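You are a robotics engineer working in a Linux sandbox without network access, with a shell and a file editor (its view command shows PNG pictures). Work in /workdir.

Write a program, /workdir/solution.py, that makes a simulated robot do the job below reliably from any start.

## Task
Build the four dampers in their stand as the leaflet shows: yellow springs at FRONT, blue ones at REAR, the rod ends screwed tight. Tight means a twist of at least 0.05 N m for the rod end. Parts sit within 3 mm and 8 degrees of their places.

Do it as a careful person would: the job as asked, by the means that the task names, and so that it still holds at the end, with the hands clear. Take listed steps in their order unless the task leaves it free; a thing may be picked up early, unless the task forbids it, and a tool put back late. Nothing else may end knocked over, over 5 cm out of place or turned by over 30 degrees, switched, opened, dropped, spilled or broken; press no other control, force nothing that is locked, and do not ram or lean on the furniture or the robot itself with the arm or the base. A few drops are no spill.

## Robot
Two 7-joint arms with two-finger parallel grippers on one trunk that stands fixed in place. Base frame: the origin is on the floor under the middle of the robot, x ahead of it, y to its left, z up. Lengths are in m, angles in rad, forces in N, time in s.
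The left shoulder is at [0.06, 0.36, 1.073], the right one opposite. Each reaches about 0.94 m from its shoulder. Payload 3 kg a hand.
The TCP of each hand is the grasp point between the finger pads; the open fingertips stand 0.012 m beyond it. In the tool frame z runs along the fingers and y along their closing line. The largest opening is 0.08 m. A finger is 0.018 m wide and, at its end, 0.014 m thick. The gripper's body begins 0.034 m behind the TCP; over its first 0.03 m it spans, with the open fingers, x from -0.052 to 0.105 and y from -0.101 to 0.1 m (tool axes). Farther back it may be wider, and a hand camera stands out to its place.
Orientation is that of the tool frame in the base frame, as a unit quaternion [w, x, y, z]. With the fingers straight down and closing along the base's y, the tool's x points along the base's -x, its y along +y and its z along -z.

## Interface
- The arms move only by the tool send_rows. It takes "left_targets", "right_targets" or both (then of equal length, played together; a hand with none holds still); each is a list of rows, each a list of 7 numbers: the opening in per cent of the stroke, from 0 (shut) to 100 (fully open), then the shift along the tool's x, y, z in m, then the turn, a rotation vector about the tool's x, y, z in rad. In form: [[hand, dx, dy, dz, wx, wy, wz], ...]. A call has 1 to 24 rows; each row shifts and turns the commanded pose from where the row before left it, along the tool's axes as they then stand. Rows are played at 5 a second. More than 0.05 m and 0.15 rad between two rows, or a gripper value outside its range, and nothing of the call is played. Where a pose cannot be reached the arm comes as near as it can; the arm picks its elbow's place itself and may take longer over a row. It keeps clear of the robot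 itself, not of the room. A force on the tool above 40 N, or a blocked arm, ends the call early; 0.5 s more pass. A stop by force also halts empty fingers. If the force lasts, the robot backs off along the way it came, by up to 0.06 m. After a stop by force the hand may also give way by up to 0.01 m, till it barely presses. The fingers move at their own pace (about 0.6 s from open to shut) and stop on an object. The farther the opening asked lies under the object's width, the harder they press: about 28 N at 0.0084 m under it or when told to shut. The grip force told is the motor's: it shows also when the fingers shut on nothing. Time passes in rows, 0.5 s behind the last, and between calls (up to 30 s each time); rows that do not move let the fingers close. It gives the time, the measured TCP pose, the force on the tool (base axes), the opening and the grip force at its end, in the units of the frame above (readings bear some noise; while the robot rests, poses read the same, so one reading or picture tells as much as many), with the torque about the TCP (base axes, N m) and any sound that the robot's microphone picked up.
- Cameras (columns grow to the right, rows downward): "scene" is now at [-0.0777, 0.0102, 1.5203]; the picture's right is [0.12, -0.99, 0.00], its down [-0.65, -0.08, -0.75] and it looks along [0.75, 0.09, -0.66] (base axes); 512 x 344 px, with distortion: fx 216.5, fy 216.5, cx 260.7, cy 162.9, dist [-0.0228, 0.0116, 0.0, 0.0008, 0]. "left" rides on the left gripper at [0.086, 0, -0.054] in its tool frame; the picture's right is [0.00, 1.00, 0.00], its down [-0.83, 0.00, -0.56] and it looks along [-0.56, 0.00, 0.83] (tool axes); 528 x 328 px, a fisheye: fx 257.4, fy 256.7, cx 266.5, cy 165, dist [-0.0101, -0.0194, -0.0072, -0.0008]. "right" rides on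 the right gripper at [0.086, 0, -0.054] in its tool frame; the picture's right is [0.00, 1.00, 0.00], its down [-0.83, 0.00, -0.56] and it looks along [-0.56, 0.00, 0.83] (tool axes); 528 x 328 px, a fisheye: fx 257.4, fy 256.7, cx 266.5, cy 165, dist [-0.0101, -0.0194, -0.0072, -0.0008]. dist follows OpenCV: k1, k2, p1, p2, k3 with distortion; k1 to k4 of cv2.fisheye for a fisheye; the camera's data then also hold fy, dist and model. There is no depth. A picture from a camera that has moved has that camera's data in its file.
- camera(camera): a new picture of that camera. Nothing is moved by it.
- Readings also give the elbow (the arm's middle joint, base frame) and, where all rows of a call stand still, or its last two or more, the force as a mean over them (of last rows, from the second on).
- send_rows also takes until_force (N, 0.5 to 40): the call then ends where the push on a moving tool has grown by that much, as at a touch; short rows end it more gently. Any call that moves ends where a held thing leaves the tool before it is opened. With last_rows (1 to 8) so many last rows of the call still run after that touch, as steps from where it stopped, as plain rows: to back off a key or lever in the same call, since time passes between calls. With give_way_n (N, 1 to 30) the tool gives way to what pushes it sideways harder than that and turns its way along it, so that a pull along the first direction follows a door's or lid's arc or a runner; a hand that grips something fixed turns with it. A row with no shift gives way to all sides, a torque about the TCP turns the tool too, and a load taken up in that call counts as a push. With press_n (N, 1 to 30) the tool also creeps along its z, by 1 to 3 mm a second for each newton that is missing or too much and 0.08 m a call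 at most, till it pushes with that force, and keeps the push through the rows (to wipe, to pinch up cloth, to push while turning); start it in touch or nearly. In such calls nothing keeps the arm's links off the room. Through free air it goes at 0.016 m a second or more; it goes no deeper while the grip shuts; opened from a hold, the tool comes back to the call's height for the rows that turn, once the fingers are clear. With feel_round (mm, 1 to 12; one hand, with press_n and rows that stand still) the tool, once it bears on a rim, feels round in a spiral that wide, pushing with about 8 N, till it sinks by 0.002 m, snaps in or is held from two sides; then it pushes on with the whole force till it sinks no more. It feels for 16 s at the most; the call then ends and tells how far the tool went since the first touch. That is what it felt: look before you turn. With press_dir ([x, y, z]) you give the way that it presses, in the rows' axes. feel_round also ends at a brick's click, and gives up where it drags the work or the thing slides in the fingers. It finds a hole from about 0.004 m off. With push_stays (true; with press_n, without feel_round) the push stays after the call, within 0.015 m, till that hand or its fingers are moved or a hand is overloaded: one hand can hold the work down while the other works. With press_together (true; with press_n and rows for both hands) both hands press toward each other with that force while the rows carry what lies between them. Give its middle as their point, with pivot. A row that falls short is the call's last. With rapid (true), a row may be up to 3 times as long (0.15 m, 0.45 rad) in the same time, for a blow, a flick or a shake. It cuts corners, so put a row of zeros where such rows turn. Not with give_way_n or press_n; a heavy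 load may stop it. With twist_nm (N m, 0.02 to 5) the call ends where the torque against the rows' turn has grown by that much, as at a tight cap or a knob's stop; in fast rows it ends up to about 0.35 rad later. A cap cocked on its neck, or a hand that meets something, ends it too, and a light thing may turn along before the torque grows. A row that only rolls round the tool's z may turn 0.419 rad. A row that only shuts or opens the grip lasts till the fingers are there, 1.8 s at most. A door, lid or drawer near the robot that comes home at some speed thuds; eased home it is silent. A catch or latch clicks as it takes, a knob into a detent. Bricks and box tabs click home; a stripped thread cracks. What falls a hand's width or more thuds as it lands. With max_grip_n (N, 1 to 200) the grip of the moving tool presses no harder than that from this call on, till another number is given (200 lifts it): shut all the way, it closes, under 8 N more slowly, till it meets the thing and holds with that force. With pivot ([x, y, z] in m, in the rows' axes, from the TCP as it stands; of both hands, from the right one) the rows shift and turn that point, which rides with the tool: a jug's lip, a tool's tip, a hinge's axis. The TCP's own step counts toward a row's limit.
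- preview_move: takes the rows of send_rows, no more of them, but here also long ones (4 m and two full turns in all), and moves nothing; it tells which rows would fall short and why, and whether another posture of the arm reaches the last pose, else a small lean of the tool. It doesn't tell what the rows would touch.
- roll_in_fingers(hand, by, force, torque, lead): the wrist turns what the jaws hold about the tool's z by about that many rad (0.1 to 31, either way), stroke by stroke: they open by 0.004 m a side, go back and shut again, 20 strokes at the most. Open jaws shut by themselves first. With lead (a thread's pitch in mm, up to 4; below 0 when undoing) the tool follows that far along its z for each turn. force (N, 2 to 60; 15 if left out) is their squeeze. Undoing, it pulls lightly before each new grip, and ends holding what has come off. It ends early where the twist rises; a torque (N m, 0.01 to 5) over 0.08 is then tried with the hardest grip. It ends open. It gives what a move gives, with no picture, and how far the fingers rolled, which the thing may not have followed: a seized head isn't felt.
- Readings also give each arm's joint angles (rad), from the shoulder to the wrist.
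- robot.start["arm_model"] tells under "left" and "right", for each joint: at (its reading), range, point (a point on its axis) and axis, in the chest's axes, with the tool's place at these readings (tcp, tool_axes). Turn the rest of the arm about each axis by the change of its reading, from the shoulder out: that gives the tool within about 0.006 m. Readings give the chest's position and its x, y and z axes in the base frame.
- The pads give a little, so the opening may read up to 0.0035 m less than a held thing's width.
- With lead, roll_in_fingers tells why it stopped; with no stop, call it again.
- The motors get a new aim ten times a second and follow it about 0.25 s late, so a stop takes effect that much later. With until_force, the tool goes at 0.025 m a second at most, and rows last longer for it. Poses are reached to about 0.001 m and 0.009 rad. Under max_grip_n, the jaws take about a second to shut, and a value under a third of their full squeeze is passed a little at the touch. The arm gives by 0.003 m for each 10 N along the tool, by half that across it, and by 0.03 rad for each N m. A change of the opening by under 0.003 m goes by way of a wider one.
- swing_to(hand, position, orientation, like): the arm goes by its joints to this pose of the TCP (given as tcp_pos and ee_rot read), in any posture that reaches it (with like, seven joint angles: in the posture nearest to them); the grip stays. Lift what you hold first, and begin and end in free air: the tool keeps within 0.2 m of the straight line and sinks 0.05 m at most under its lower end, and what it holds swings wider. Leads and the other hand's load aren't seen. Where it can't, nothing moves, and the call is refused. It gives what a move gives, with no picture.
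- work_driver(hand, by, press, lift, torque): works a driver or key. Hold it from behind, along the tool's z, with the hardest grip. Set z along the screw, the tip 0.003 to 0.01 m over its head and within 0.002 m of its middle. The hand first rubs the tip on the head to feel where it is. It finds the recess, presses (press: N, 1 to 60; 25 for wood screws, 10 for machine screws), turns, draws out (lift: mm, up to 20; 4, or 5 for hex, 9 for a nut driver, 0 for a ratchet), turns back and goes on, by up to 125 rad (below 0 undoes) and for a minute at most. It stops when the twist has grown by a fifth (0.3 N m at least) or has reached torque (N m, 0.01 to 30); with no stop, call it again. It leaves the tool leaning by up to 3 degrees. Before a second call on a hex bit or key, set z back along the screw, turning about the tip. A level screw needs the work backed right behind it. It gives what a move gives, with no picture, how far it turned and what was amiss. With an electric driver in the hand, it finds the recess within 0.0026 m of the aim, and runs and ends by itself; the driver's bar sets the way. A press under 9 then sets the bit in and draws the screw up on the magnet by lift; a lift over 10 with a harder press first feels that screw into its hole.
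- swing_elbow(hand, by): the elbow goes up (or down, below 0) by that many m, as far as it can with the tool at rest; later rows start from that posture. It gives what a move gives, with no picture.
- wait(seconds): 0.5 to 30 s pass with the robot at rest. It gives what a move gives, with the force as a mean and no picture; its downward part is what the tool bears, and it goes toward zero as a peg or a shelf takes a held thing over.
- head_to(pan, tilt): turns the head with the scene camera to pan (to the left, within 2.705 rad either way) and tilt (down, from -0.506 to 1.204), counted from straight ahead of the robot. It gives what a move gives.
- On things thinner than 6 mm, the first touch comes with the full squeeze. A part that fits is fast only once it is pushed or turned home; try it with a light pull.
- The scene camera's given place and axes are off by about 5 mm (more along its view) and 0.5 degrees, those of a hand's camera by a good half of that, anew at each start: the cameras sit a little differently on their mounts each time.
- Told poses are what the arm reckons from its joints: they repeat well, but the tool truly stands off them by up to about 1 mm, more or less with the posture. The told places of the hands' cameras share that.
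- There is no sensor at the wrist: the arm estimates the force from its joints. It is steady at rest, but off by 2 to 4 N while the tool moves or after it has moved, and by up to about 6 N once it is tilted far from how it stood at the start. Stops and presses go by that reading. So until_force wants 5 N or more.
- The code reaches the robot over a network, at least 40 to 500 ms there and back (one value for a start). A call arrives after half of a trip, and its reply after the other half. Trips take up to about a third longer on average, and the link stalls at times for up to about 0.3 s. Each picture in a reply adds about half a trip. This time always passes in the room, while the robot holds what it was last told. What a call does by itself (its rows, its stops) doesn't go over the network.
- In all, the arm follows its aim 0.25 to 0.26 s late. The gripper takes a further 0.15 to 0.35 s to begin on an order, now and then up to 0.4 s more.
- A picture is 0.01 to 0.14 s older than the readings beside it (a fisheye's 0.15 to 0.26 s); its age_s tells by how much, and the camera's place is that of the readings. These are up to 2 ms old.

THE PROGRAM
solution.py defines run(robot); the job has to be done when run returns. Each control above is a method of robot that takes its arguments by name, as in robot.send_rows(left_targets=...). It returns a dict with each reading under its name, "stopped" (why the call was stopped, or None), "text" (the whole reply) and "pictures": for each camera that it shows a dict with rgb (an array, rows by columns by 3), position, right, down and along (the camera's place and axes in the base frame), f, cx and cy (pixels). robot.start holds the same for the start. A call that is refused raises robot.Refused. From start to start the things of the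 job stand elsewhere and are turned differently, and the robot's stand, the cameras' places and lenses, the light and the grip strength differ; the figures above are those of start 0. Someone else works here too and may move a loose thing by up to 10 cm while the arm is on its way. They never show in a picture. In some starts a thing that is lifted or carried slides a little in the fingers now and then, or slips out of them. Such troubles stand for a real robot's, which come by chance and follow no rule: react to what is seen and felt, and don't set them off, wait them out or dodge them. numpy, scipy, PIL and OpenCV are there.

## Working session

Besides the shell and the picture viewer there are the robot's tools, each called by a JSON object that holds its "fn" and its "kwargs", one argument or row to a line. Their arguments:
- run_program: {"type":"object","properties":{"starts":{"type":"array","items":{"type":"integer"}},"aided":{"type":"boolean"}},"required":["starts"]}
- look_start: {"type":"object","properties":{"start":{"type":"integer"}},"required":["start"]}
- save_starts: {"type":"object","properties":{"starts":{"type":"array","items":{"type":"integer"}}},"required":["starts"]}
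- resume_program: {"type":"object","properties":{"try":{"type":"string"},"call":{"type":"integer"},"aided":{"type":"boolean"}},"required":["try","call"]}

Start 0 reads:
time: 0.0
left_tcp_pos: [0.5258, 0.4177, 0.9972]
left_ee_rot: [0.0, 0.001, 1.0, 0.0]
left_contact_force: [0.0, 0.0, 0.0]
left_torque: [0.0, 0.0, 0.0]
left_gripper_width: 0.0801
left_grasp_force: 0.0
left_joint angles: [-0.138, -0.136, 0.014, 2.433, 0.003, 0.845, -0.127]
left_elbow: [0.099, 0.3639, 1.3971]
right_tcp_pos: [0.5147, -0.1014, 0.9952]
right_ee_rot: [0.0, 0.0, 1.0, 0.0]
right_contact_force: [0.0, 0.0, 0.0]
right_torque: [0.0, 0.0, 0.0]
right_gripper_width: 0.0801
right_grasp_force: 0.1
right_joint angles: [0.443, 0.021, 0.075, 2.253, -0.002, 0.867, 0.518]
right_elbow: [0.137, -0.3159, 1.387]
chest position: [0.0, -0.0002, 1.0729]
chest axes: [[1.0, -0.0004, 0.0], [0.0004, 1.0, 0.0], [0.0, 0.0, 1.0]]
head pan, tilt: [0.117, 0.717]
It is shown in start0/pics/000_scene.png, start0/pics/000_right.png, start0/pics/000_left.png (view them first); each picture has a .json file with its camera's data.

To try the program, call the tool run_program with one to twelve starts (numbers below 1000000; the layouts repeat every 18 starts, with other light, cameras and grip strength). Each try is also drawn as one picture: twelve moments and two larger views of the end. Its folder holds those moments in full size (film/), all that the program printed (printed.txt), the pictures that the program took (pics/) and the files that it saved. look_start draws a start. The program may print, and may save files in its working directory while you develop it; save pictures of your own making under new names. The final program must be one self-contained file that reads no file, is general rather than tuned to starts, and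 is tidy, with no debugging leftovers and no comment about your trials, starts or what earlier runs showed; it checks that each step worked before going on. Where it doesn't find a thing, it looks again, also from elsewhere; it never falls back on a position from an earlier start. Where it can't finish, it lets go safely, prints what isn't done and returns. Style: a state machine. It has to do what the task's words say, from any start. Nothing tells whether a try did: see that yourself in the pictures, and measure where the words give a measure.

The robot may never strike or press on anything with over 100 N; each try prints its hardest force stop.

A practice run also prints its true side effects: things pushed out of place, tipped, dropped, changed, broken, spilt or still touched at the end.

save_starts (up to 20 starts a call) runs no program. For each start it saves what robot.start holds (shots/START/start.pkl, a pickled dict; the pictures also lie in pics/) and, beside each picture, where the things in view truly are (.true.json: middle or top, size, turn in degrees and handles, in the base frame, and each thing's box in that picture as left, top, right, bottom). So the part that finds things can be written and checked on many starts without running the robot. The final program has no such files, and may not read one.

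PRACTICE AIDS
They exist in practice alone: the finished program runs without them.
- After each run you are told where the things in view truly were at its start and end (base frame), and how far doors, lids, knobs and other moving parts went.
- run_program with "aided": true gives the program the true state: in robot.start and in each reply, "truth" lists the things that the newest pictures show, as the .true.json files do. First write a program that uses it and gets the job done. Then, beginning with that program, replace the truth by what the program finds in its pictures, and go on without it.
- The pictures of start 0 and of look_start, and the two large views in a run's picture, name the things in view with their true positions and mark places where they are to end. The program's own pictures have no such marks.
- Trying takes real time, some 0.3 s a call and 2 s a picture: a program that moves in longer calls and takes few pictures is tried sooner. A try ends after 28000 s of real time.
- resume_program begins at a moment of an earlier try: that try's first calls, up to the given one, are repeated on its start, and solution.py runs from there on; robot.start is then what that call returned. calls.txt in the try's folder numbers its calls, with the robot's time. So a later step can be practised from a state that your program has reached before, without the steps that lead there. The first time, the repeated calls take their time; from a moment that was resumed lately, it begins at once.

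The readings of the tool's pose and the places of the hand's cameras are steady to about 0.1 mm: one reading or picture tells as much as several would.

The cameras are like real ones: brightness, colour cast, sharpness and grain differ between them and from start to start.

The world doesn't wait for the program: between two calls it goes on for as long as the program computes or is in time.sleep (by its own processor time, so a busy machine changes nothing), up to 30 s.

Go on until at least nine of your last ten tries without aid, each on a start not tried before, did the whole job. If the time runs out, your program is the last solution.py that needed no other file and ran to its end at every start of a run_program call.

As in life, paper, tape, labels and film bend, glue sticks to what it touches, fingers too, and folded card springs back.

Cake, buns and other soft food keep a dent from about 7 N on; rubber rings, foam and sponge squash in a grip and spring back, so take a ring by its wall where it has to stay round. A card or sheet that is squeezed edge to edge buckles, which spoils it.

```bash
cd /workdir; ls -laR . | head -60; nproc; free -g; python3 -c "import cv2, scipy, numpy; print(cv2.__version__, scipy.__version__, numpy.__version__)"
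```

```text
.:
total 16
drwxr-xr-x  4 agent agent 4096 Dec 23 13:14 .
drwxr-xr-x 22 root  root  4096 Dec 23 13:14 ..
drwxr-xr-x  2 agent agent 4096 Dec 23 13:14 pics
drwxr-xr-x  3 agent agent 4096 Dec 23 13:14 start0

./pics:
total 8
drwxr-xr-x 2 agent agent 4096 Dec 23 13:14 .
drwxr-xr-x 4 agent agent 4096 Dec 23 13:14 ..

./start0:
total 12
drwxr-xr-x 3 agent agent 4096 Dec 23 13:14 .
drwxr-xr-x 4 agent agent 4096 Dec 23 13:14 ..
drwxr-xr-x 2 agent agent 4096 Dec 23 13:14 pics

./start0/pics:
total 724
drwxr-xr-x 2 agent agent   4096 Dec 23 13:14 .
drwxr-xr-x 3 agent agent   4096 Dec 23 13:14 ..
-rw-r--r-- 1 agent agent    275 Jan  1  1970 000_left.json
-rw-r--r-- 1 agent agent 233625 Jan  1  1970 000_left.png
-rw-r--r-- 1 agent agent    277 Jan  1  1970 000_right.json
-rw-r--r-- 1 agent agent 215088 Jan  1  1970 000_right.png
-rw-r--r-- 1 agent agent    274 Jan  1  1970 000_scene.json
-rw-r--r-- 1 agent agent 263519 Jan  1  1970 000_scene.png
2
               total        used        free      shared  buff/cache   available
Mem:               3           0           3           0           0           3
Swap:              0           0           0
4.12.0 1.16.1 2.3.5
```

View /workdir/start0/pics/000_scene.png

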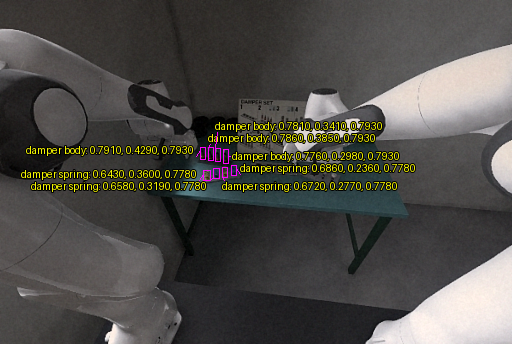

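View /workdir/start0/pics/000_right.png

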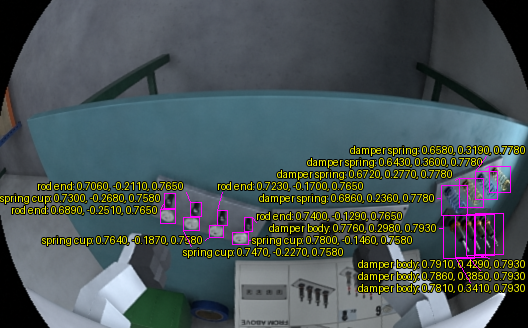

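View /workdir/start0/pics/000_left.png

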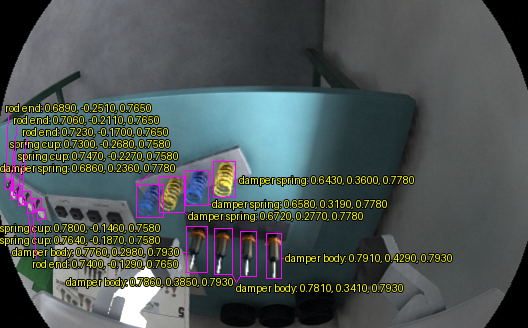

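{"fn": "save_starts", "kwargs": {
  "starts": [0,1,2,3,4,5,6,7,8,9,10,11,12,13,14,15,16,17]
}}

```text
shots/0: start.pkl, pics/000_scene.true.json, pics/000_right.true.json, pics/000_left.true.json
shots/1: start.pkl, pics/000_scene.true.json, pics/000_right.true.json, pics/000_left.true.json
shots/2: start.pkl, pics/000_scene.true.json, pics/000_right.true.json, pics/000_left.true.json
shots/3: start.pkl, pics/000_scene.true.json, pics/000_right.true.json, pics/000_left.true.json
shots/4: start.pkl, pics/000_scene.true.json, pics/000_right.true.json, pics/000_left.true.json
shots/5: start.pkl, pics/000_scene.true.json, pics/000_right.true.json, pics/000_left.true.json
shots/6: start.pkl, pics/000_scene.true.json, pics/000_right.true.json, pics/000_left.true.json
shots/7: start.pkl, pics/000_scene.true.json, pics/000_right.true.json, pics/000_left.true.json
shots/8: start.pkl, pics/000_scene.true.json, pics/000_right.true.json, pics/000_left.true.json
shots/9: start.pkl, pics/000_scene.true.json, pics/000_right.true.json, pics/000_left.true.json
shots/10: start.pkl, pics/000_scene.true.json, pics/000_right.true.json, pics/000_left.true.json
shots/11: start.pkl, pics/000_scene.true.json, pics/000_right.true.json, pics/000_left.true.json
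shots/12: start.pkl, pics/000_scene.true.json, pics/000_right.true.json, pics/000_left.true.json
shots/13: start.pkl, pics/000_scene.true.json, pics/000_right.true.json, pics/000_left.true.json
shots/14: start.pkl, pics/000_scene.true.json, pics/000_right.true.json, pics/000_left.true.json
shots/15: start.pkl, pics/000_scene.true.json, pics/000_right.true.json, pics/000_left.true.json
shots/16: start.pkl, pics/000_scene.true.json, pics/000_right.true.json, pics/000_left.true.json
shots/17: start.pkl, pics/000_scene.true.json, pics/000_right.true.json, pics/000_left.true.json
```

{"fn": "look_start", "kwargs": {
  "start": 0
}}

```text
time: 0.0
left_tcp_pos: [0.5258, 0.4177, 0.9972]
left_ee_rot: [0.0, 0.001, 1.0, 0.0]
left_contact_force: [0.0, 0.0, 0.0]
left_torque: [0.0, 0.0, 0.0]
left_gripper_width: 0.0801
left_grasp_force: 0.0
left_joint angles: [-0.138, -0.136, 0.014, 2.433, 0.003, 0.845, -0.127]
left_elbow: [0.099, 0.3639, 1.3971]
right_tcp_pos: [0.5147, -0.1014, 0.9952]
right_ee_rot: [0.0, 0.0, 1.0, 0.0]
right_contact_force: [0.0, 0.0, 0.0]
right_torque: [0.0, 0.0, 0.0]
right_gripper_width: 0.0801
right_grasp_force: 0.1
right_joint angles: [0.443, 0.021, 0.075, 2.253, -0.002, 0.867, 0.518]
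right_elbow: [0.137, -0.3159, 1.387]
chest position: [0.0, -0.0002, 1.0729]
chest axes: [[1.0, -0.0004, 0.0], [0.0004, 1.0, 0.0], [0.0, 0.0, 1.0]]
head pan, tilt: [0.117, 0.717]
pictures: runs/002_start0/pics/000_scene.png, runs/002_start0/pics/000_right.png, runs/002_start0/pics/000_left.png
```

```bash
cd /workdir; ls shots/0/pics; for f in shots/0/pics/*.json; do echo $f; cat $f; echo; done; python3 -c "
import pickle
s=pickle.load(open('shots/0/start.pkl','rb'))
for k,v in s.items():
    if k=='pictures':
        for c,p in v.items():
            print(c,{a:(b if a!='rgb' else b.shape) for a,b in p.items()})
    else: print(k,':',v)
"
```

```text
000_left.json
000_left.png
000_left.true.json
000_right.json
000_right.png
000_right.true.json
000_scene.json
000_scene.png
000_scene.true.json
shots/0/pics/000_left.json
{"position": [0.439, 0.4186, 1.0509], "right": [0.0022, 1.0, -0.0016], "down": [0.8269, -0.0008, 0.5625], "along": [0.5625, -0.0026, -0.8269], "f": 257.4, "cx": 266.5, "cy": 165.0, "fy": 256.7, "dist": [-0.0101, -0.0194, -0.0072, -0.0008], "model": "fisheye", "age_s": 0.226}
shots/0/pics/000_left.true.json
{"time_s": 0.0, "things": [{"name": "damper body", "centre": [0.791, 0.429, 0.793], "size": [0.026, 0.026, 0.097], "yaw": -97.0, "tilt": 0, "foot_top_z": [0.745, 0.842], "box": [266, 233, 281, 278]}, {"name": "damper spring", "centre": [0.643, 0.36, 0.778], "size": [0.024, 0.024, 0.052], "yaw": -71.0, "tilt": 0, "foot_top_z": [0.752, 0.804], "box": [213, 161, 235, 197]}, {"name": "spring cup", "centre": [0.78, -0.146, 0.758], "size": [0.025, 0.025, 0.013], "yaw": -112.0, "tilt": 0, "foot_top_z": [0.752, 0.765], "box": [37, 209, 45, 219]}, {"name": "damper body", "centre": [0.786, 0.385, 0.793], "size": [0.026, 0.026, 0.097], "yaw": -97.0, "tilt": 0, "foot_top_z":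 [0.745, 0.842], "box": [240, 231, 256, 276]}, {"name": "damper spring", "centre": [0.672, 0.277, 0.778], "size": [0.024, 0.024, 0.052], "yaw": -71.0, "tilt": 0, "foot_top_z": [0.752, 0.804], "box": [159, 176, 184, 212]}, {"name": "spring cup", "centre": [0.764, -0.187, 0.758], "size": [0.025, 0.025, 0.013], "yaw": -112.0, "tilt": 0, "foot_top_z": [0.752, 0.765], "box": [27, 202, 35, 212]}, {"name": "damper body", "centre": [0.781, 0.341, 0.793], "size": [0.026, 0.026, 0.097], "yaw": -97.0, "tilt": 0, "foot_top_z": [0.745, 0.842], "box": [214, 228, 232, 274]}, {"name": "damper spring", "centre": [0.686, 0.236, 0.778], "size": [0.024, 0.024, 0.052], "yaw": -71.0, "tilt": 0, "foot_top_z": [0.752, 0.804], "box": [136, 184, 163, 217]}, {"name": "spring cup", "centre": [0.747, -0.227, 0.758], "size": [0.025, 0.025, 0.013], "yaw": -112.0, "tilt": 0, "foot_top_z": [0.752, 0.765], "box": [18, 196, 25, 205]}, {"name": "damper body", "centre": [0.776, 0.298, 0.793], "size": [0.026, 0.026, 0.097], "yaw": -97.0, "tilt": 0, "foot_top_z": [0.745, 0.842], "box": [186, 226, 207, 272]}, {"name": "damper spring", "centre": [0.658, 0.319, 0.778], "size": [0.024, 0.024, 0.052], "yaw": -71.0, "tilt": 0, "foot_top_z": [0.752, 0.804], "box": [185, 170, 208, 205]}, {"name": "spring cup", "centre": [0.73, -0.268, 0.758], "size": [0.025, 0.025, 0.013], "yaw": -112.0, "tilt": 0, "foot_top_z": [0.752, 0.765], "box": [10, 190, 16, 199]}, {"name": "rod end", "centre": [0.74, -0.129, 0.765], "size": [0.013, 0.01, 0.026], "yaw": -112.0, "tilt": 0, "foot_top_z": [0.752, 0.777], "box": [32, 198, 41, 210]}, {"name": "rod end", "centre": [0.723, -0.17, 0.765], "size": [0.013, 0.01, 0.026], "yaw": -112.0, "tilt": 0, "foot_top_z": [0.752, 0.777], "box": [22, 191, 30, 202]}, {"name": "rod end", "centre": [0.706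, -0.211, 0.765], "size": [0.013, 0.01, 0.026], "yaw": -112.0, "tilt": 0, "foot_top_z": [0.752, 0.777], "box": [13, 185, 20, 195]}, {"name": "rod end", "centre": [0.689, -0.251, 0.765], "size": [0.013, 0.01, 0.026], "yaw": -112.0, "tilt": 0, "foot_top_z": [0.752, 0.777], "box": [5, 179, 12, 189]}]}
shots/0/pics/000_right.json
{"position": [0.4289, -0.1009, 1.0499], "right": [0.0012, 1.0, -0.0014], "down": [0.8269, -0.0002, 0.5623], "along": [0.5623, -0.0019, -0.8269], "f": 257.4, "cx": 266.5, "cy": 165.0, "fy": 256.7, "dist": [-0.0101, -0.0194, -0.0072, -0.0008], "model": "fisheye", "age_s": 0.169}
shots/0/pics/000_right.true.json
{"time_s": 0.0, "things": [{"name": "damper body", "centre": [0.791, 0.429, 0.793], "size": [0.026, 0.026, 0.097], "yaw": -97.0, "tilt": 0, "foot_top_z": [0.745, 0.842], "box": [475, 213, 503, 254]}, {"name": "damper spring", "centre": [0.643, 0.36, 0.778], "size": [0.024, 0.024, 0.052], "yaw": -71.0, "tilt": 0, "foot_top_z": [0.752, 0.804], "box": [489, 166, 510, 192]}, {"name": "spring cup", "centre": [0.78, -0.146, 0.758], "size": [0.025, 0.025, 0.013], "yaw": -112.0, "tilt": 0, "foot_top_z": [0.752, 0.765], "box": [232, 232, 248, 244]}, {"name": "damper body", "centre": [0.786, 0.385, 0.793], "size": [0.026, 0.026, 0.097], "yaw": -97.0, "tilt": 0, "foot_top_z": [0.745, 0.842], "box": [466, 214, 494, 255]}, {"name": "damper spring", "centre": [0.672, 0.277, 0.778], "size": [0.024, 0.024, 0.052], "yaw": -71.0, "tilt": 0, "foot_top_z": [0.752, 0.804], "box": [459, 178, 483, 207]}, {"name": "spring cup", "centre": [0.764, -0.187, 0.758], "size": [0.025, 0.025, 0.013], "yaw": -112.0, "tilt": 0, "foot_top_z": [0.752, 0.765], "box": [209, 225, 223, 237]}, {"name": "damper body", "centre": [0.781, 0.341, 0.793], "size": [0.026, 0.026, 0.097], "yaw":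 -97.0, "tilt": 0, "foot_top_z": [0.745, 0.842], "box": [455, 215, 485, 257]}, {"name": "damper spring", "centre": [0.686, 0.236, 0.778], "size": [0.024, 0.024, 0.052], "yaw": -71.0, "tilt": 0, "foot_top_z": [0.752, 0.804], "box": [441, 185, 467, 215]}, {"name": "spring cup", "centre": [0.747, -0.227, 0.758], "size": [0.025, 0.025, 0.013], "yaw": -112.0, "tilt": 0, "foot_top_z": [0.752, 0.765], "box": [183, 217, 199, 230]}, {"name": "damper body", "centre": [0.776, 0.298, 0.793], "size": [0.026, 0.026, 0.097], "yaw": -97.0, "tilt": 0, "foot_top_z": [0.745, 0.842], "box": [443, 215, 474, 258]}, {"name": "damper spring", "centre": [0.658, 0.319, 0.778], "size": [0.024, 0.024, 0.052], "yaw": -71.0, "tilt": 0, "foot_top_z": [0.752, 0.804], "box": [475, 171, 497, 199]}, {"name": "spring cup", "centre": [0.73, -0.268, 0.758], "size": [0.025, 0.025, 0.013], "yaw": -112.0, "tilt": 0, "foot_top_z": [0.752, 0.765], "box": [160, 209, 175, 223]}, {"name": "rod end", "centre": [0.74, -0.129, 0.765], "size": [0.013, 0.01, 0.026], "yaw": -112.0, "tilt": 0, "foot_top_z": [0.752, 0.777], "box": [244, 217, 252, 231]}, {"name": "rod end", "centre": [0.723, -0.17, 0.765], "size": [0.013, 0.01, 0.026], "yaw": -112.0, "tilt": 0, "foot_top_z": [0.752, 0.777], "box": [217, 210, 227, 225]}, {"name": "rod end", "centre": [0.706, -0.211, 0.765], "size": [0.013, 0.01, 0.026], "yaw": -112.0, "tilt": 0, "foot_top_z": [0.752, 0.777], "box": [190, 202, 201, 216]}, {"name": "rod end", "centre": [0.689, -0.251, 0.765], "size": [0.013, 0.01, 0.026], "yaw": -112.0, "tilt": 0, "foot_top_z": [0.752, 0.777], "box": [164, 193, 175, 208]}]}
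shots/0/pics/000_scene.json
{"position": [-0.0777, 0.0102, 1.5203], "right": [0.1167, -0.9932, 0.0], "down": [-0.6532, -0.0767, -0.7533], "along": [0.7482, 0.0879, -0.6577], "f": 216.5, "cx": 260.7, "cy": 162.9, "fy": 216.5, "dist": [-0.0228, 0.0116, 0.0, 0.0008, 0], "model": "radial", "age_s": 0.029}
shots/0/pics/000_scene.true.json
{"time_s": 0.0, "things": [{"name": "damper body", "centre": [0.791, 0.429, 0.793], "size": [0.026, 0.026, 0.097], "yaw": -97.0, "tilt": 0, "foot_top_z": [0.745, 0.842], "box": [200, 147, 205, 159]}, {"name": "damper spring", "centre": [0.643, 0.36, 0.778], "size": [0.024, 0.024, 0.052], "yaw": -71.0, "tilt": 0, "foot_top_z": [0.752, 0.804], "box": [203, 170, 210, 180]}, {"name": "spring cup", "centre": [0.78, -0.146, 0.758], "size": [0.025, 0.025, 0.013], "yaw": -112.0, "tilt": 0, "foot_top_z": [0.752, 0.765]}, {"name": "damper body", "centre": [0.786, 0.385, 0.793], "size": [0.026, 0.026, 0.097], "yaw": -97.0, "tilt": 0, "foot_top_z": [0.745, 0.842], "box": [208, 147, 213, 160]}, {"name": "damper spring", "centre": [0.672, 0.277, 0.778], "size": [0.024, 0.024, 0.052], "yaw": -71.0, "tilt": 0, "foot_top_z": [0.752, 0.804], "box": [222, 167, 227, 177]}, {"name": "spring cup", "centre": [0.764, -0.187, 0.758], "size": [0.025, 0.025, 0.013], "yaw": -112.0, "tilt": 0, "foot_top_z": [0.752, 0.765]}, {"name": "damper body", "centre": [0.781, 0.341, 0.793], "size": [0.026, 0.026, 0.097], "yaw": -97.0, "tilt": 0, "foot_top_z": [0.745, 0.842], "box": [215, 148, 220, 161]}, {"name": "damper spring", "centre": [0.686, 0.236, 0.778], "size": [0.024, 0.024, 0.052], "yaw": -71.0, "tilt": 0, "foot_top_z": [0.752, 0.804], "box": [231, 165, 236, 175]}, {"name": "spring cup", "centre": [0.747, -0.227, 0.758], "size": [0.025, 0.025, 0.013], "yaw": -112.0, "tilt":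 0, "foot_top_z": [0.752, 0.765]}, {"name": "damper body", "centre": [0.776, 0.298, 0.793], "size": [0.026, 0.026, 0.097], "yaw": -97.0, "tilt": 0, "foot_top_z": [0.745, 0.842], "box": [223, 149, 228, 163]}, {"name": "damper spring", "centre": [0.658, 0.319, 0.778], "size": [0.024, 0.024, 0.052], "yaw": -71.0, "tilt": 0, "foot_top_z": [0.752, 0.804], "box": [213, 168, 219, 178]}, {"name": "spring cup", "centre": [0.73, -0.268, 0.758], "size": [0.025, 0.025, 0.013], "yaw": -112.0, "tilt": 0, "foot_top_z": [0.752, 0.765]}, {"name": "rod end", "centre": [0.74, -0.129, 0.765], "size": [0.013, 0.01, 0.026], "yaw": -112.0, "tilt": 0, "foot_top_z": [0.752, 0.777]}, {"name": "rod end", "centre": [0.723, -0.17, 0.765], "size": [0.013, 0.01, 0.026], "yaw": -112.0, "tilt": 0, "foot_top_z": [0.752, 0.777]}, {"name": "rod end", "centre": [0.706, -0.211, 0.765], "size": [0.013, 0.01, 0.026], "yaw": -112.0, "tilt": 0, "foot_top_z": [0.752, 0.777]}, {"name": "rod end", "centre": [0.689, -0.251, 0.765], "size": [0.013, 0.01, 0.026], "yaw": -112.0, "tilt": 0, "foot_top_z": [0.752, 0.777]}]}
stopped : None
text : time: 0.0
left_tcp_pos: [0.5258, 0.4177, 0.9972]
left_ee_rot: [0.0, 0.001, 1.0, 0.0]
left_contact_force: [0.0, 0.0, 0.0]
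left_torque: [0.0, 0.0, 0.0]
left_gripper_width: 0.0801
left_grasp_force: 0.0
left_joint angles: [-0.138, -0.136, 0.014, 2.433, 0.003, 0.845, -0.127]
left_elbow: [0.099, 0.3639, 1.3971]
right_tcp_pos: [0.5147, -0.1014, 0.9952]
right_ee_rot: [0.0, 0.0, 1.0, 0.0]
right_contact_force: [0.0, 0.0, 0.0]
right_torque: [0.0, 0.0, 0.0]
right_gripper_width: 0.0801
right_grasp_force: 0.1
right_joint angles: [0.443, 0.021, 0.075, 2.253, -0.002, 0.867, 0.518]
right_elbow: [0.137, -0.3159, 1.387]
chest position: [0.0, -0.0002, 1.0729]
chest axes: [[1.0, -0.0004, 0.0], [0.0004, 1.0, 0.0], [0.0, 0.0, 1.0]]
head pan, tilt: [0.117, 0.717]
time : 0.0
left_tcp_pos : [0.5258, 0.4177, 0.9972]
left_ee_rot : [0.0, 0.001, 1.0, 0.0]
left_contact_force : [0.0, 0.0, 0.0]
left_torque : [0.0, 0.0, 0.0]
left_gripper_width : 0.0801
left_grasp_force : 0.0
left_joint angles : [-0.138, -0.136, 0.014, 2.433, 0.003, 0.845, -0.127]
left_elbow : [0.099, 0.3639, 1.3971]
right_tcp_pos : [0.5147, -0.1014, 0.9952]
right_ee_rot : [0.0, 0.0, 1.0, 0.0]
right_contact_force : [0.0, 0.0, 0.0]
right_torque : [0.0, 0.0, 0.0]
right_gripper_width : 0.0801
right_grasp_force : 0.1
right_joint angles : [0.443, 0.021, 0.075, 2.253, -0.002, 0.867, 0.518]
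right_elbow : [0.137, -0.3159, 1.387]
chest position : [0.0, -0.0002, 1.0729]
chest axes : [[1.0, -0.0004, 0.0], [0.0004, 1.0, 0.0], [0.0, 0.0, 1.0]]
head pan, tilt : [0.117, 0.717]
scene {'position': array([-0.0777,  0.0102,  1.5203]), 'right': array([ 0.1167, -0.9932,  0.    ]), 'down': array([-0.6532, -0.0767, -0.7533]), 'along': array([ 0.7482,  0.0879, -0.6577]), 'f': 216.5, 'cx': 260.7, 'cy': 162.9, 'fy': 216.5, 'dist': array([-0.0228,  0.0116,  0.    ,  0.0008,  0.    ]), 'model': 'radial', 'age_s': 0.029, 'rgb': (344, 512, 3)}
right {'position': array([ 0.4289, -0.1009,  1.0499]), 'right': array([ 0.0012,  1.    , -0.0014]), 'down': array([ 8.269e-01, -2.000e-04,  5.623e-01]), 'along': array([ 0.5623, -0.0019, -0.8269]), 'f': 257.4, 'cx': 266.5, 'cy': 165.0, 'fy': 256.7, 'dist': array([-0.0101, -0.0194, -0.0072, -0.0008]), 'model': 'fisheye', 'age_s': 0.169, 'rgb': (328, 528, 3)}
left {'position': array([0.439 , 0.4186, 1.0509]), 'right': array([ 0.0022,  1.    , -0.0016]), 'down': array([ 8.269e-01, -8.000e-04,  5.625e-01]), 'along': array([ 0.5625, -0.0026, -0.8269]), 'f': 257.4, 'cx': 266.5, 'cy': 165.0, 'fy': 256.7, 'dist': array([-0.0101, -0.0194, -0.0072, -0.0008]), 'model': 'fisheye', 'age_s': 0.226, 'rgb': (328, 528, 3)}
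arm_model : {'left': {'at': [-0.13788, -0.13561, 0.01361, 2.43212, 0.00297, 0.84509, -0.12706], 'range': [[-2.86234, 2.86234], [-1.72788, 1.72788], [-2.86234, 2.86234], [0.10472, 3.03687], [-2.86234, 2.86234], [-0.57596, 3.12414], [-3.64774, 2.07694]], 'point': [[0.06, 0.36, 0.0], [0.06, 0.36, 0.0], [0.0177, 0.3541, 0.3131], [0.0988, 0.3642, 0.3242], [0.4381, 0.407, 0.1311], [0.4381, 0.407, 0.1311], [0.5254, 0.4181, 0.0241]], 'axis': [[0.0, 0.0, -1.0], [-0.1374, 0.9905, 0.0], [0.1339, 0.0186, -0.9908], [-0.124, 0.9923, 0.0018], [-0.742, -0.094, 0.6638], [-0.126, 0.992, -0.0004], [0.0001, 0.0004, 1.0]], 'slides': [False, False, False, False, False, False, False], 'tcp': [0.5254, 0.418, -0.0759], 'tool_axes': [[-1.0, 0.0008, 0.0001], [0.0008, 1.0, -0.0004], [-0.0001, -0.0004, -1.0]]}, 'right': {'at': [0.44279, 0.02042, 0.0747, 2.25322, -0.00209, 0.8683, 0.51871], 'range': [[-2.86234, 2.86234], [-1.72788, 1.72788], [-2.86234, 2.86234], [0.10472, 3.03687], [-2.86234, 2.86234], [-0.57596, 3.12414], [-3.64774, 2.07694]], 'point': [[0.06, -0.36, 0.0], [0.06, -0.36, 0.0], [0.0658, -0.3572, 0.3159], [0.1375, -0.3164, 0.3143], [0.4384, -0.1449, 0.129], [0.4384, -0.1449, 0.129], [0.5148, -0.1013, 0.022]], 'axis': [[0.0, 0.0, 1.0], [-0.4285, 0.9035, 0.0], [0.0185, 0.0088, 0.9998], [-0.4947, 0.8691, 0.0015], [0.6626, 0.3783, -0.6464], [-0.4958, 0.8684, -0.0001], [-0.0002, -0.0002, -1.0]], 'slides': [False, False, False, False, False, False, False], 'tcp': [0.5147, -0.1013, -0.078], 'tool_axes': [[-1.0, -0.0001, 0.0002], [-0.0001, 1.0, -0.0002], [-0.0002, -0.0002, -1.0]]}}
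```

```bash
cd /workdir; mkdir -p tmp; cat > mont.py <<'E'
import sys, cv2, numpy as np
def mont(files, out, cols=2, scale=1.0, rot=False):
    ims=[cv2.imread(f) if isinstance(f,str) else f for f in files]
    if rot: ims=[i[::-1,::-1] for i in ims]
    ims=[cv2.resize(i,None,fx=scale,fy=scale,interpolation=cv2.INTER_CUBIC) for i in ims]
    h=max(i.shape[0] for i in ims); w=max(i.shape[1] for i in ims)
    rows=(len(ims)+cols-1)//cols
    M=np.zeros((rows*h,cols*w,3),np.uint8)
    for k,i in enumerate(ims):
        M[k//cols*h:k//cols*h+i.shape[0],k%cols*w:k%cols*w+i.shape[1]]=i
        if isinstance(files[k],str): cv2.putText(M,files[k][-34:],(k%cols*w+2,k//cols*h+12),0,0.4,(0,255,255),1)
    cv2.imwrite(out,M)
if __name__=='__main__':
    mont(sys.argv[5:],sys.argv[1],int(sys.argv[2]),float(sys.argv[3]),sys.argv[4]=='1')
E
python3 mont.py tmp/a.png 3 1 0 $(for i in 0 1 2 3 4; do echo shots/$i/pics/000_{scene,right,left}.png; done)
python3 - <<'E'
import json,pickle,glob
for i in range(18):
    T={}
    for c in ['scene','left','right']:
        for t in json.load(open(f'shots/{i}/pics/000_{c}.true.json'))['things']:
            T[(t['name'],tuple(t['centre']))]=t
    s=pickle.load(open(f'shots/{i}/start.pkl','rb'))
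    print(i,s['left_tcp_pos'],s['right_tcp_pos'],s['chest position'],s['pictures']['left']['f'],s['pictures']['left']['rgb'].shape, s['pictures']['scene']['f'], s['head pan, tilt'])
    for n in sorted(set(k[0] for k in T)):
        L=[T[k] for k in sorted(T) if k[0]==n]
        print('   ',n,len(L),[tuple(l['centre'][:2]) for l in L],L[0]['size'],[l['yaw'] for l in L],L[0]['foot_top_z'])
E
```

```text
0 [0.5258, 0.4177, 0.9972] [0.5147, -0.1014, 0.9952] [0.0, -0.0002, 1.0729] 257.4 (328, 528, 3) 216.5 [0.117, 0.717]
    damper body 4 [(0.776, 0.298), (0.781, 0.341), (0.786, 0.385), (0.791, 0.429)] [0.026, 0.026, 0.097] [-97.0, -97.0, -97.0, -97.0] [0.745, 0.842]
    damper spring 4 [(0.643, 0.36), (0.658, 0.319), (0.672, 0.277), (0.686, 0.236)] [0.024, 0.024, 0.052] [-71.0, -71.0, -71.0, -71.0] [0.752, 0.804]
    rod end 4 [(0.689, -0.251), (0.706, -0.211), (0.723, -0.17), (0.74, -0.129)] [0.013, 0.01, 0.026] [-112.0, -112.0, -112.0, -112.0] [0.752, 0.777]
    spring cup 4 [(0.73, -0.268), (0.747, -0.227), (0.764, -0.187), (0.78, -0.146)] [0.025, 0.025, 0.013] [-112.0, -112.0, -112.0, -112.0] [0.752, 0.765]
1 [0.5355, 0.2633, 1.0308] [0.6571, -0.1906, 0.9959] [0.0, 0.0001, 1.0731] 257.4 (328, 528, 3) 285.9 [0.054, 0.728]
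    damper body 4 [(0.82, 0.19), (0.825, 0.234), (0.831, 0.277), (0.837, 0.321)] [0.026, 0.026, 0.097] [-98.0, -98.0, -98.0, -98.0] [0.745, 0.842]
    damper spring 4 [(0.656, 0.202), (0.682, 0.237), (0.708, 0.273), (0.734, 0.309)] [0.024, 0.024, 0.052] [-126.0, -126.0, -126.0, -126.0] [0.752, 0.804]
    rod end 4 [(0.782, -0.209), (0.795, -0.251), (0.809, -0.293), (0.822, -0.335)] [0.013, 0.01, 0.026] [-72.0, -72.0, -72.0, -72.0] [0.752, 0.777]
    spring cup 4 [(0.824, -0.196), (0.837, -0.238), (0.851, -0.28), (0.864, -0.322)] [0.025, 0.025, 0.013] [-72.0, -72.0, -72.0, -72.0] [0.752, 0.765]
2 [0.4229, 0.3131, 1.0121] [0.5587, -0.1873, 1.0512] [0.0, 0.0, 1.0731] 257.4 (328, 528, 3) 206.9 [0.061, 0.754]
    damper body 4 [(0.833, 0.368), (0.849, 0.327), (0.864, 0.286), (0.88, 0.245)] [0.026, 0.026, 0.097] [-69.0, -69.0, -69.0, -69.0] [0.745, 0.842]
    damper spring 4 [(0.664, 0.403), (0.677, 0.36), (0.69, 0.318), (0.703, 0.276)] [0.024, 0.024, 0.052] [-73.0, -73.0, -73.0, -73.0] [0.752, 0.804]
    rod end 4 [(0.618, -0.122), (0.629, -0.164), (0.641, -0.207), (0.653, -0.249)] [0.013, 0.01, 0.026] [-75.0, -75.0, -75.0, -75.0] [0.752, 0.777]
    spring cup 4 [(0.66, -0.11), (0.672, -0.153), (0.684, -0.195), (0.695, -0.238)] [0.025, 0.025, 0.013] [-75.0, -75.0, -75.0, -75.0] [0.752, 0.765]
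3 [0.5408, 0.3219, 1.0705] [0.5029, -0.1117, 1.0521] [-0.0001, -0.0001, 1.0728] 257.4 (328, 528, 3) 258.7 [-0.012, 0.745]
    damper body 4 [(0.771, 0.269), (0.785, 0.311), (0.798, 0.353), (0.811, 0.395)] [0.026, 0.026, 0.097] [-107.0, -107.0, -107.0, -107.0] [0.745, 0.842]
    damper spring 4 [(0.684, 0.266), (0.687, 0.222), (0.69, 0.178), (0.693, 0.134)] [0.024, 0.024, 0.052] [-86.0, -86.0, -86.0, -86.0] [0.752, 0.804]
    rod end 4 [(0.637, -0.284), (0.651, -0.243), (0.665, -0.201), (0.679, -0.159)] [0.013, 0.01, 0.026] [-108.0, -108.0, -108.0, -108.0] [0.752, 0.777]
    spring cup 4 [(0.679, -0.298), (0.693, -0.257), (0.707, -0.215), (0.72, -0.173)] [0.025, 0.025, 0.013] [-108.0, -108.0, -108.0, -108.0] [0.752, 0.765]
4 [0.544, 0.4031, 0.9874] [0.4798, -0.0703, 0.9822] [-0.0, -0.0001, 1.073] 257.4 (328, 528, 3) 271.7 [0.094, 0.742]
    damper body 4 [(0.768, 0.419), (0.789, 0.38), (0.811, 0.342), (0.832, 0.304)] [0.026, 0.026, 0.097] [-61.0, -61.0, -61.0, -61.0] [0.745, 0.842]
    damper spring 4 [(0.653, 0.164), (0.655, 0.208), (0.658, 0.252), (0.66, 0.295)] [0.024, 0.024, 0.052] [-93.0, -93.0, -93.0, -93.0] [0.752, 0.804]
    rod end 4 [(0.623, -0.192), (0.643, -0.231), (0.663, -0.27), (0.683, -0.309)] [0.013, 0.01, 0.026] [-63.0, -63.0, -63.0, -63.0] [0.752, 0.777]
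    spring cup 4 [(0.662, -0.172), (0.682, -0.211), (0.702, -0.25), (0.723, -0.289)] [0.025, 0.025, 0.013] [-63.0, -63.0, -63.0, -63.0] [0.752, 0.765]
5 [0.5599, 0.3415, 1.0088] [0.6363, -0.1909, 1.0613] [-0.0001, -0.0, 1.073] 257.4 (328, 528, 3) 216.6 [0.138, 0.768]
    damper body 4 [(0.789, 0.394), (0.808, 0.354), (0.827, 0.315), (0.845, 0.275)] [0.026, 0.026, 0.097] [-65.0, -65.0, -65.0, -65.0] [0.745, 0.842]
    damper spring 4 [(0.675, 0.122), (0.68, 0.166), (0.684, 0.209), (0.689, 0.253)] [0.024, 0.024, 0.052] [-96.0, -96.0, -96.0, -96.0] [0.752, 0.804]
    rod end 4 [(0.606, -0.094), (0.618, -0.136), (0.63, -0.178), (0.642, -0.22)] [0.013, 0.01, 0.026] [-74.0, -74.0, -74.0, -74.0] [0.752, 0.777]
    spring cup 4 [(0.648, -0.081), (0.66, -0.124), (0.672, -0.166), (0.684, -0.208)] [0.025, 0.025, 0.013] [-74.0, -74.0, -74.0, -74.0] [0.752, 0.765]
6 [0.4706, 0.2482, 0.989] [0.6496, -0.1098, 1.0188] [0.0, -0.0002, 1.0729] 257.4 (328, 528, 3) 266.0 [0.038, 0.768]
    damper body 4 [(0.755, 0.269), (0.768, 0.311), (0.781, 0.353), (0.794, 0.395)] [0.026, 0.026, 0.097] [-107.0, -107.0, -107.0, -107.0] [0.745, 0.842]
    damper spring 4 [(0.62, 0.311), (0.634, 0.269), (0.648, 0.227), (0.662, 0.186)] [0.024, 0.024, 0.052] [-71.0, -71.0, -71.0, -71.0] [0.752, 0.804]
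    rod end 4 [(0.619, -0.303), (0.639, -0.263), (0.658, -0.224), (0.677, -0.184)] [0.013, 0.01, 0.026] [-116.0, -116.0, -116.0, -116.0] [0.752, 0.777]
    spring cup 4 [(0.659, -0.322), (0.678, -0.283), (0.697, -0.243), (0.717, -0.203)] [0.025, 0.025, 0.013] [-116.0, -116.0, -116.0, -116.0] [0.752, 0.765]
7 [0.4079, 0.3152, 1.0104] [0.5235, -0.0977, 1.0768] [0.0, 0.0002, 1.073] 257.4 (328, 528, 3) 270.5 [0.01, 0.768]
    damper body 4 [(0.75, 0.404), (0.756, 0.36), (0.761, 0.317), (0.766, 0.273)] [0.026, 0.026, 0.097] [-83.0, -83.0, -83.0, -83.0] [0.745, 0.842]
    damper spring 4 [(0.6, 0.201), (0.612, 0.244), (0.623, 0.286), (0.635, 0.328)] [0.024, 0.024, 0.052] [-105.0, -105.0, -105.0, -105.0] [0.752, 0.804]
    rod end 4 [(0.666, -0.133), (0.683, -0.174), (0.7, -0.214), (0.717, -0.255)] [0.013, 0.01, 0.026] [-67.0, -67.0, -67.0, -67.0] [0.752, 0.777]
    spring cup 4 [(0.707, -0.116), (0.724, -0.157), (0.741, -0.197), (0.758, -0.238)] [0.025, 0.025, 0.013] [-67.0, -67.0, -67.0, -67.0] [0.752, 0.765]
8 [0.4712, 0.2167, 1.0697] [0.5965, -0.1485, 0.9856] [-0.0001, -0.0, 1.0731] 257.4 (328, 528, 3) 243.3 [-0.014, 0.771]
    damper body 4 [(0.832, 0.211), (0.848, 0.252), (0.865, 0.293), (0.881, 0.333)] [0.026, 0.026, 0.097] [-112.0, -112.0, -112.0, -112.0] [0.745, 0.842]
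    damper spring 4 [(0.605, 0.244), (0.621, 0.285), (0.637, 0.326), (0.653, 0.367)] [0.024, 0.024, 0.052] [-111.0, -111.0, -111.0, -111.0] [0.752, 0.804]
    rod end 4 [(0.641, -0.179), (0.663, -0.217), (0.685, -0.255), (0.708, -0.293)] [0.013, 0.01, 0.026] [-60.0, -60.0, -60.0, -60.0] [0.752, 0.777]
    spring cup 4 [(0.679, -0.157), (0.701, -0.195), (0.723, -0.233), (0.746, -0.271)] [0.025, 0.025, 0.013] [-60.0, -60.0, -60.0, -60.0] [0.752, 0.765]
9 [0.4766, 0.327, 1.0585] [0.559, -0.1495, 1.0349] [0.0, 0.0001, 1.0732] 257.4 (328, 528, 3) 220.5 [0.093, 0.709]
    damper body 4 [(0.829, 0.405), (0.836, 0.361), (0.843, 0.318), (0.849, 0.274)] [0.026, 0.026, 0.097] [-81.0, -81.0, -81.0, -81.0] [0.745, 0.842]
    damper spring 4 [(0.664, 0.3), (0.673, 0.257), (0.681, 0.213), (0.69, 0.17)] [0.024, 0.024, 0.052] [-78.0, -78.0, -78.0, -78.0] [0.752, 0.804]
    rod end 4 [(0.8, -0.342), (0.808, -0.299), (0.816, -0.256), (0.824, -0.213)] [0.013, 0.01, 0.026] [-100.0, -100.0, -100.0, -100.0] [0.752, 0.777]
    spring cup 4 [(0.843, -0.35), (0.851, -0.307), (0.859, -0.264), (0.867, -0.22)] [0.025, 0.025, 0.013] [-100.0, -100.0, -100.0, -100.0] [0.752, 0.765]
10 [0.5782, 0.3377, 0.9981] [0.6713, -0.1962, 1.0378] [-0.0002, -0.0001, 1.0729] 257.4 (328, 528, 3) 215.3 [0.307, 0.538]
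    damper body 4 [(0.782, 0.331), (0.789, 0.287), (0.796, 0.244), (0.802, 0.2)] [0.026, 0.026, 0.097] [-81.0, -81.0, -81.0, -81.0] [0.745, 0.842]
    damper spring 4 [(0.609, 0.317), (0.629, 0.278), (0.649, 0.239), (0.669, 0.2)] [0.024, 0.024, 0.052] [-63.0, -63.0, -63.0, -63.0] [0.752, 0.804]
    rod end 4 [(0.757, -0.128), (0.764, -0.171), (0.77, -0.215), (0.777, -0.258)] [0.013, 0.01, 0.026] [-82.0, -82.0, -82.0, -82.0] [0.752, 0.777]
    spring cup 4 [(0.801, -0.121), (0.807, -0.165), (0.814, -0.208), (0.82, -0.252)] [0.025, 0.025, 0.013] [-82.0, -82.0, -82.0, -82.0] [0.752, 0.765]
11 [0.4856, 0.2917, 0.9936] [0.6048, -0.159, 1.0238] [-0.0001, -0.0001, 1.073] 257.4 (328, 528, 3) 216.2 [0.068, 0.705]
    damper body 4 [(0.821, 0.387), (0.823, 0.343), (0.824, 0.299), (0.825, 0.255)] [0.026, 0.026, 0.097] [-88.0, -88.0, -88.0, -88.0] [0.745, 0.842]
    damper spring 4 [(0.713, 0.264), (0.722, 0.307), (0.732, 0.35), (0.741, 0.393)] [0.024, 0.024, 0.052] [-102.0, -102.0, -102.0, -102.0] [0.752, 0.804]
    rod end 4 [(0.741, -0.177), (0.748, -0.22), (0.755, -0.263), (0.762, -0.307)] [0.013, 0.01, 0.026] [-81.0, -81.0, -81.0, -81.0] [0.752, 0.777]
    spring cup 4 [(0.784, -0.17), (0.791, -0.213), (0.798, -0.256), (0.805, -0.3)] [0.025, 0.025, 0.013] [-81.0, -81.0, -81.0, -81.0] [0.752, 0.765]
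12 [0.5356, 0.3181, 1.0873] [0.5674, -0.176, 1.0573] [0.0001, 0.0001, 1.0731] 257.4 (328, 528, 3) 277.8 [0.01, 0.747]
    damper body 4 [(0.802, 0.251), (0.804, 0.295), (0.806, 0.339), (0.808, 0.382)] [0.026, 0.026, 0.097] [-92.0, -92.0, -92.0, -92.0] [0.745, 0.842]
    damper spring 4 [(0.612, 0.322), (0.626, 0.28), (0.641, 0.238), (0.655, 0.197)] [0.024, 0.024, 0.052] [-71.0, -71.0, -71.0, -71.0] [0.752, 0.804]
    rod end 4 [(0.696, -0.318), (0.714, -0.278), (0.731, -0.238), (0.749, -0.197)] [0.013, 0.01, 0.026] [-113.0, -113.0, -113.0, -113.0] [0.752, 0.777]
    spring cup 4 [(0.736, -0.336), (0.754, -0.295), (0.771, -0.255), (0.789, -0.215)] [0.025, 0.025, 0.013] [-113.0, -113.0, -113.0, -113.0] [0.752, 0.765]
13 [0.5136, 0.3069, 1.0022] [0.5569, -0.2032, 1.0536] [0.0001, 0.0001, 1.0732] 257.4 (328, 528, 3) 284.4 [0.133, 0.737]
    damper body 4 [(0.839, 0.194), (0.853, 0.236), (0.867, 0.277), (0.88, 0.319)] [0.026, 0.026, 0.097] [-108.0, -108.0, -108.0, -108.0] [0.745, 0.842]
    damper spring 4 [(0.681, 0.291), (0.7, 0.33), (0.72, 0.37), (0.74, 0.409)] [0.024, 0.024, 0.052] [-116.0, -116.0, -116.0, -116.0] [0.752, 0.804]
    rod end 4 [(0.644, -0.093), (0.646, -0.137), (0.648, -0.181), (0.65, -0.225)] [0.013, 0.01, 0.026] [-87.0, -87.0, -87.0, -87.0] [0.752, 0.777]
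    spring cup 4 [(0.688, -0.091), (0.69, -0.135), (0.691, -0.179), (0.693, -0.223)] [0.025, 0.025, 0.013] [-87.0, -87.0, -87.0, -87.0] [0.752, 0.765]
14 [0.4508, 0.3216, 1.0676] [0.4785, -0.0759, 1.0044] [-0.0, 0.0001, 1.0731] 257.4 (328, 528, 3) 245.7 [0.026, 0.735]
    damper body 4 [(0.853, 0.402), (0.867, 0.36), (0.881, 0.319), (0.895, 0.277)] [0.026, 0.026, 0.097] [-72.0, -72.0, -72.0, -72.0] [0.745, 0.842]
    damper spring 4 [(0.62, 0.134), (0.622, 0.178), (0.624, 0.222), (0.626, 0.266)] [0.024, 0.024, 0.052] [-93.0, -93.0, -93.0, -93.0] [0.752, 0.804]
    rod end 4 [(0.665, -0.337), (0.681, -0.296), (0.698, -0.255), (0.714, -0.214)] [0.013, 0.01, 0.026] [-112.0, -112.0, -112.0, -112.0] [0.752, 0.777]
    spring cup 4 [(0.706, -0.353), (0.722, -0.312), (0.739, -0.271), (0.755, -0.23)] [0.025, 0.025, 0.013] [-112.0, -112.0, -112.0, -112.0] [0.752, 0.765]
15 [0.511, 0.3287, 1.0046] [0.5522, -0.1256, 1.076] [-0.0002, -0.0002, 1.0729] 257.4 (328, 528, 3) 217.3 [0.066, 0.766]
    damper body 4 [(0.775, 0.372), (0.793, 0.332), (0.811, 0.292), (0.829, 0.251)] [0.026, 0.026, 0.097] [-66.0, -66.0, -66.0, -66.0] [0.745, 0.842]
    damper spring 4 [(0.672, 0.242), (0.674, 0.198), (0.675, 0.154), (0.677, 0.11)] [0.024, 0.024, 0.052] [-88.0, -88.0, -88.0, -88.0] [0.752, 0.804]
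    rod end 4 [(0.615, -0.137), (0.628, -0.179), (0.641, -0.221), (0.653, -0.264)] [0.013, 0.01, 0.026] [-73.0, -73.0, -73.0, -73.0] [0.752, 0.777]
    spring cup 4 [(0.658, -0.125), (0.67, -0.167), (0.683, -0.209), (0.695, -0.251)] [0.025, 0.025, 0.013] [-73.0, -73.0, -73.0, -73.0] [0.752, 0.765]
16 [0.4821, 0.3426, 1.0213] [0.5768, -0.1483, 0.9954] [0.0002, -0.0001, 1.073] 257.4 (328, 528, 3) 262.7 [0.04, 0.747]
    damper body 4 [(0.823, 0.386), (0.825, 0.342), (0.826, 0.298), (0.827, 0.254)] [0.026, 0.026, 0.097] [-89.0, -89.0, -89.0, -89.0] [0.745, 0.842]
    damper spring 4 [(0.625, 0.297), (0.65, 0.261), (0.675, 0.224), (0.699, 0.188)] [0.024, 0.024, 0.052] [-56.0, -56.0, -56.0, -56.0] [0.752, 0.804]
    rod end 4 [(0.631, -0.079), (0.652, -0.118), (0.673, -0.156), (0.695, -0.195)] [0.013, 0.01, 0.026] [-61.0, -61.0, -61.0, -61.0] [0.752, 0.777]
    spring cup 4 [(0.669, -0.058), (0.691, -0.097), (0.712, -0.135), (0.733, -0.174)] [0.025, 0.025, 0.013] [-61.0, -61.0, -61.0, -61.0] [0.752, 0.765]
17 [0.5836, 0.3794, 1.0045] [0.5647, -0.1646, 1.045] [-0.0001, 0.0, 1.0731] 257.4 (328, 528, 3) 224.5 [0.021, 0.735]
    damper body 4 [(0.812, 0.399), (0.83, 0.359), (0.848, 0.319), (0.866, 0.279)] [0.026, 0.026, 0.097] [-66.0, -66.0, -66.0, -66.0] [0.745, 0.842]
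    damper spring 4 [(0.65, 0.326), (0.671, 0.287), (0.692, 0.249), (0.712, 0.21)] [0.024, 0.024, 0.052] [-62.0, -62.0, -62.0, -62.0] [0.752, 0.804]
    rod end 4 [(0.755, -0.268), (0.758, -0.224), (0.762, -0.18), (0.766, -0.136)] [0.013, 0.01, 0.026] [-95.0, -95.0, -95.0, -95.0] [0.752, 0.777]
    spring cup 4 [(0.798, -0.271), (0.802, -0.227), (0.806, -0.184), (0.809, -0.14)] [0.025, 0.025, 0.013] [-95.0, -95.0, -95.0, -95.0] [0.752, 0.765]
```

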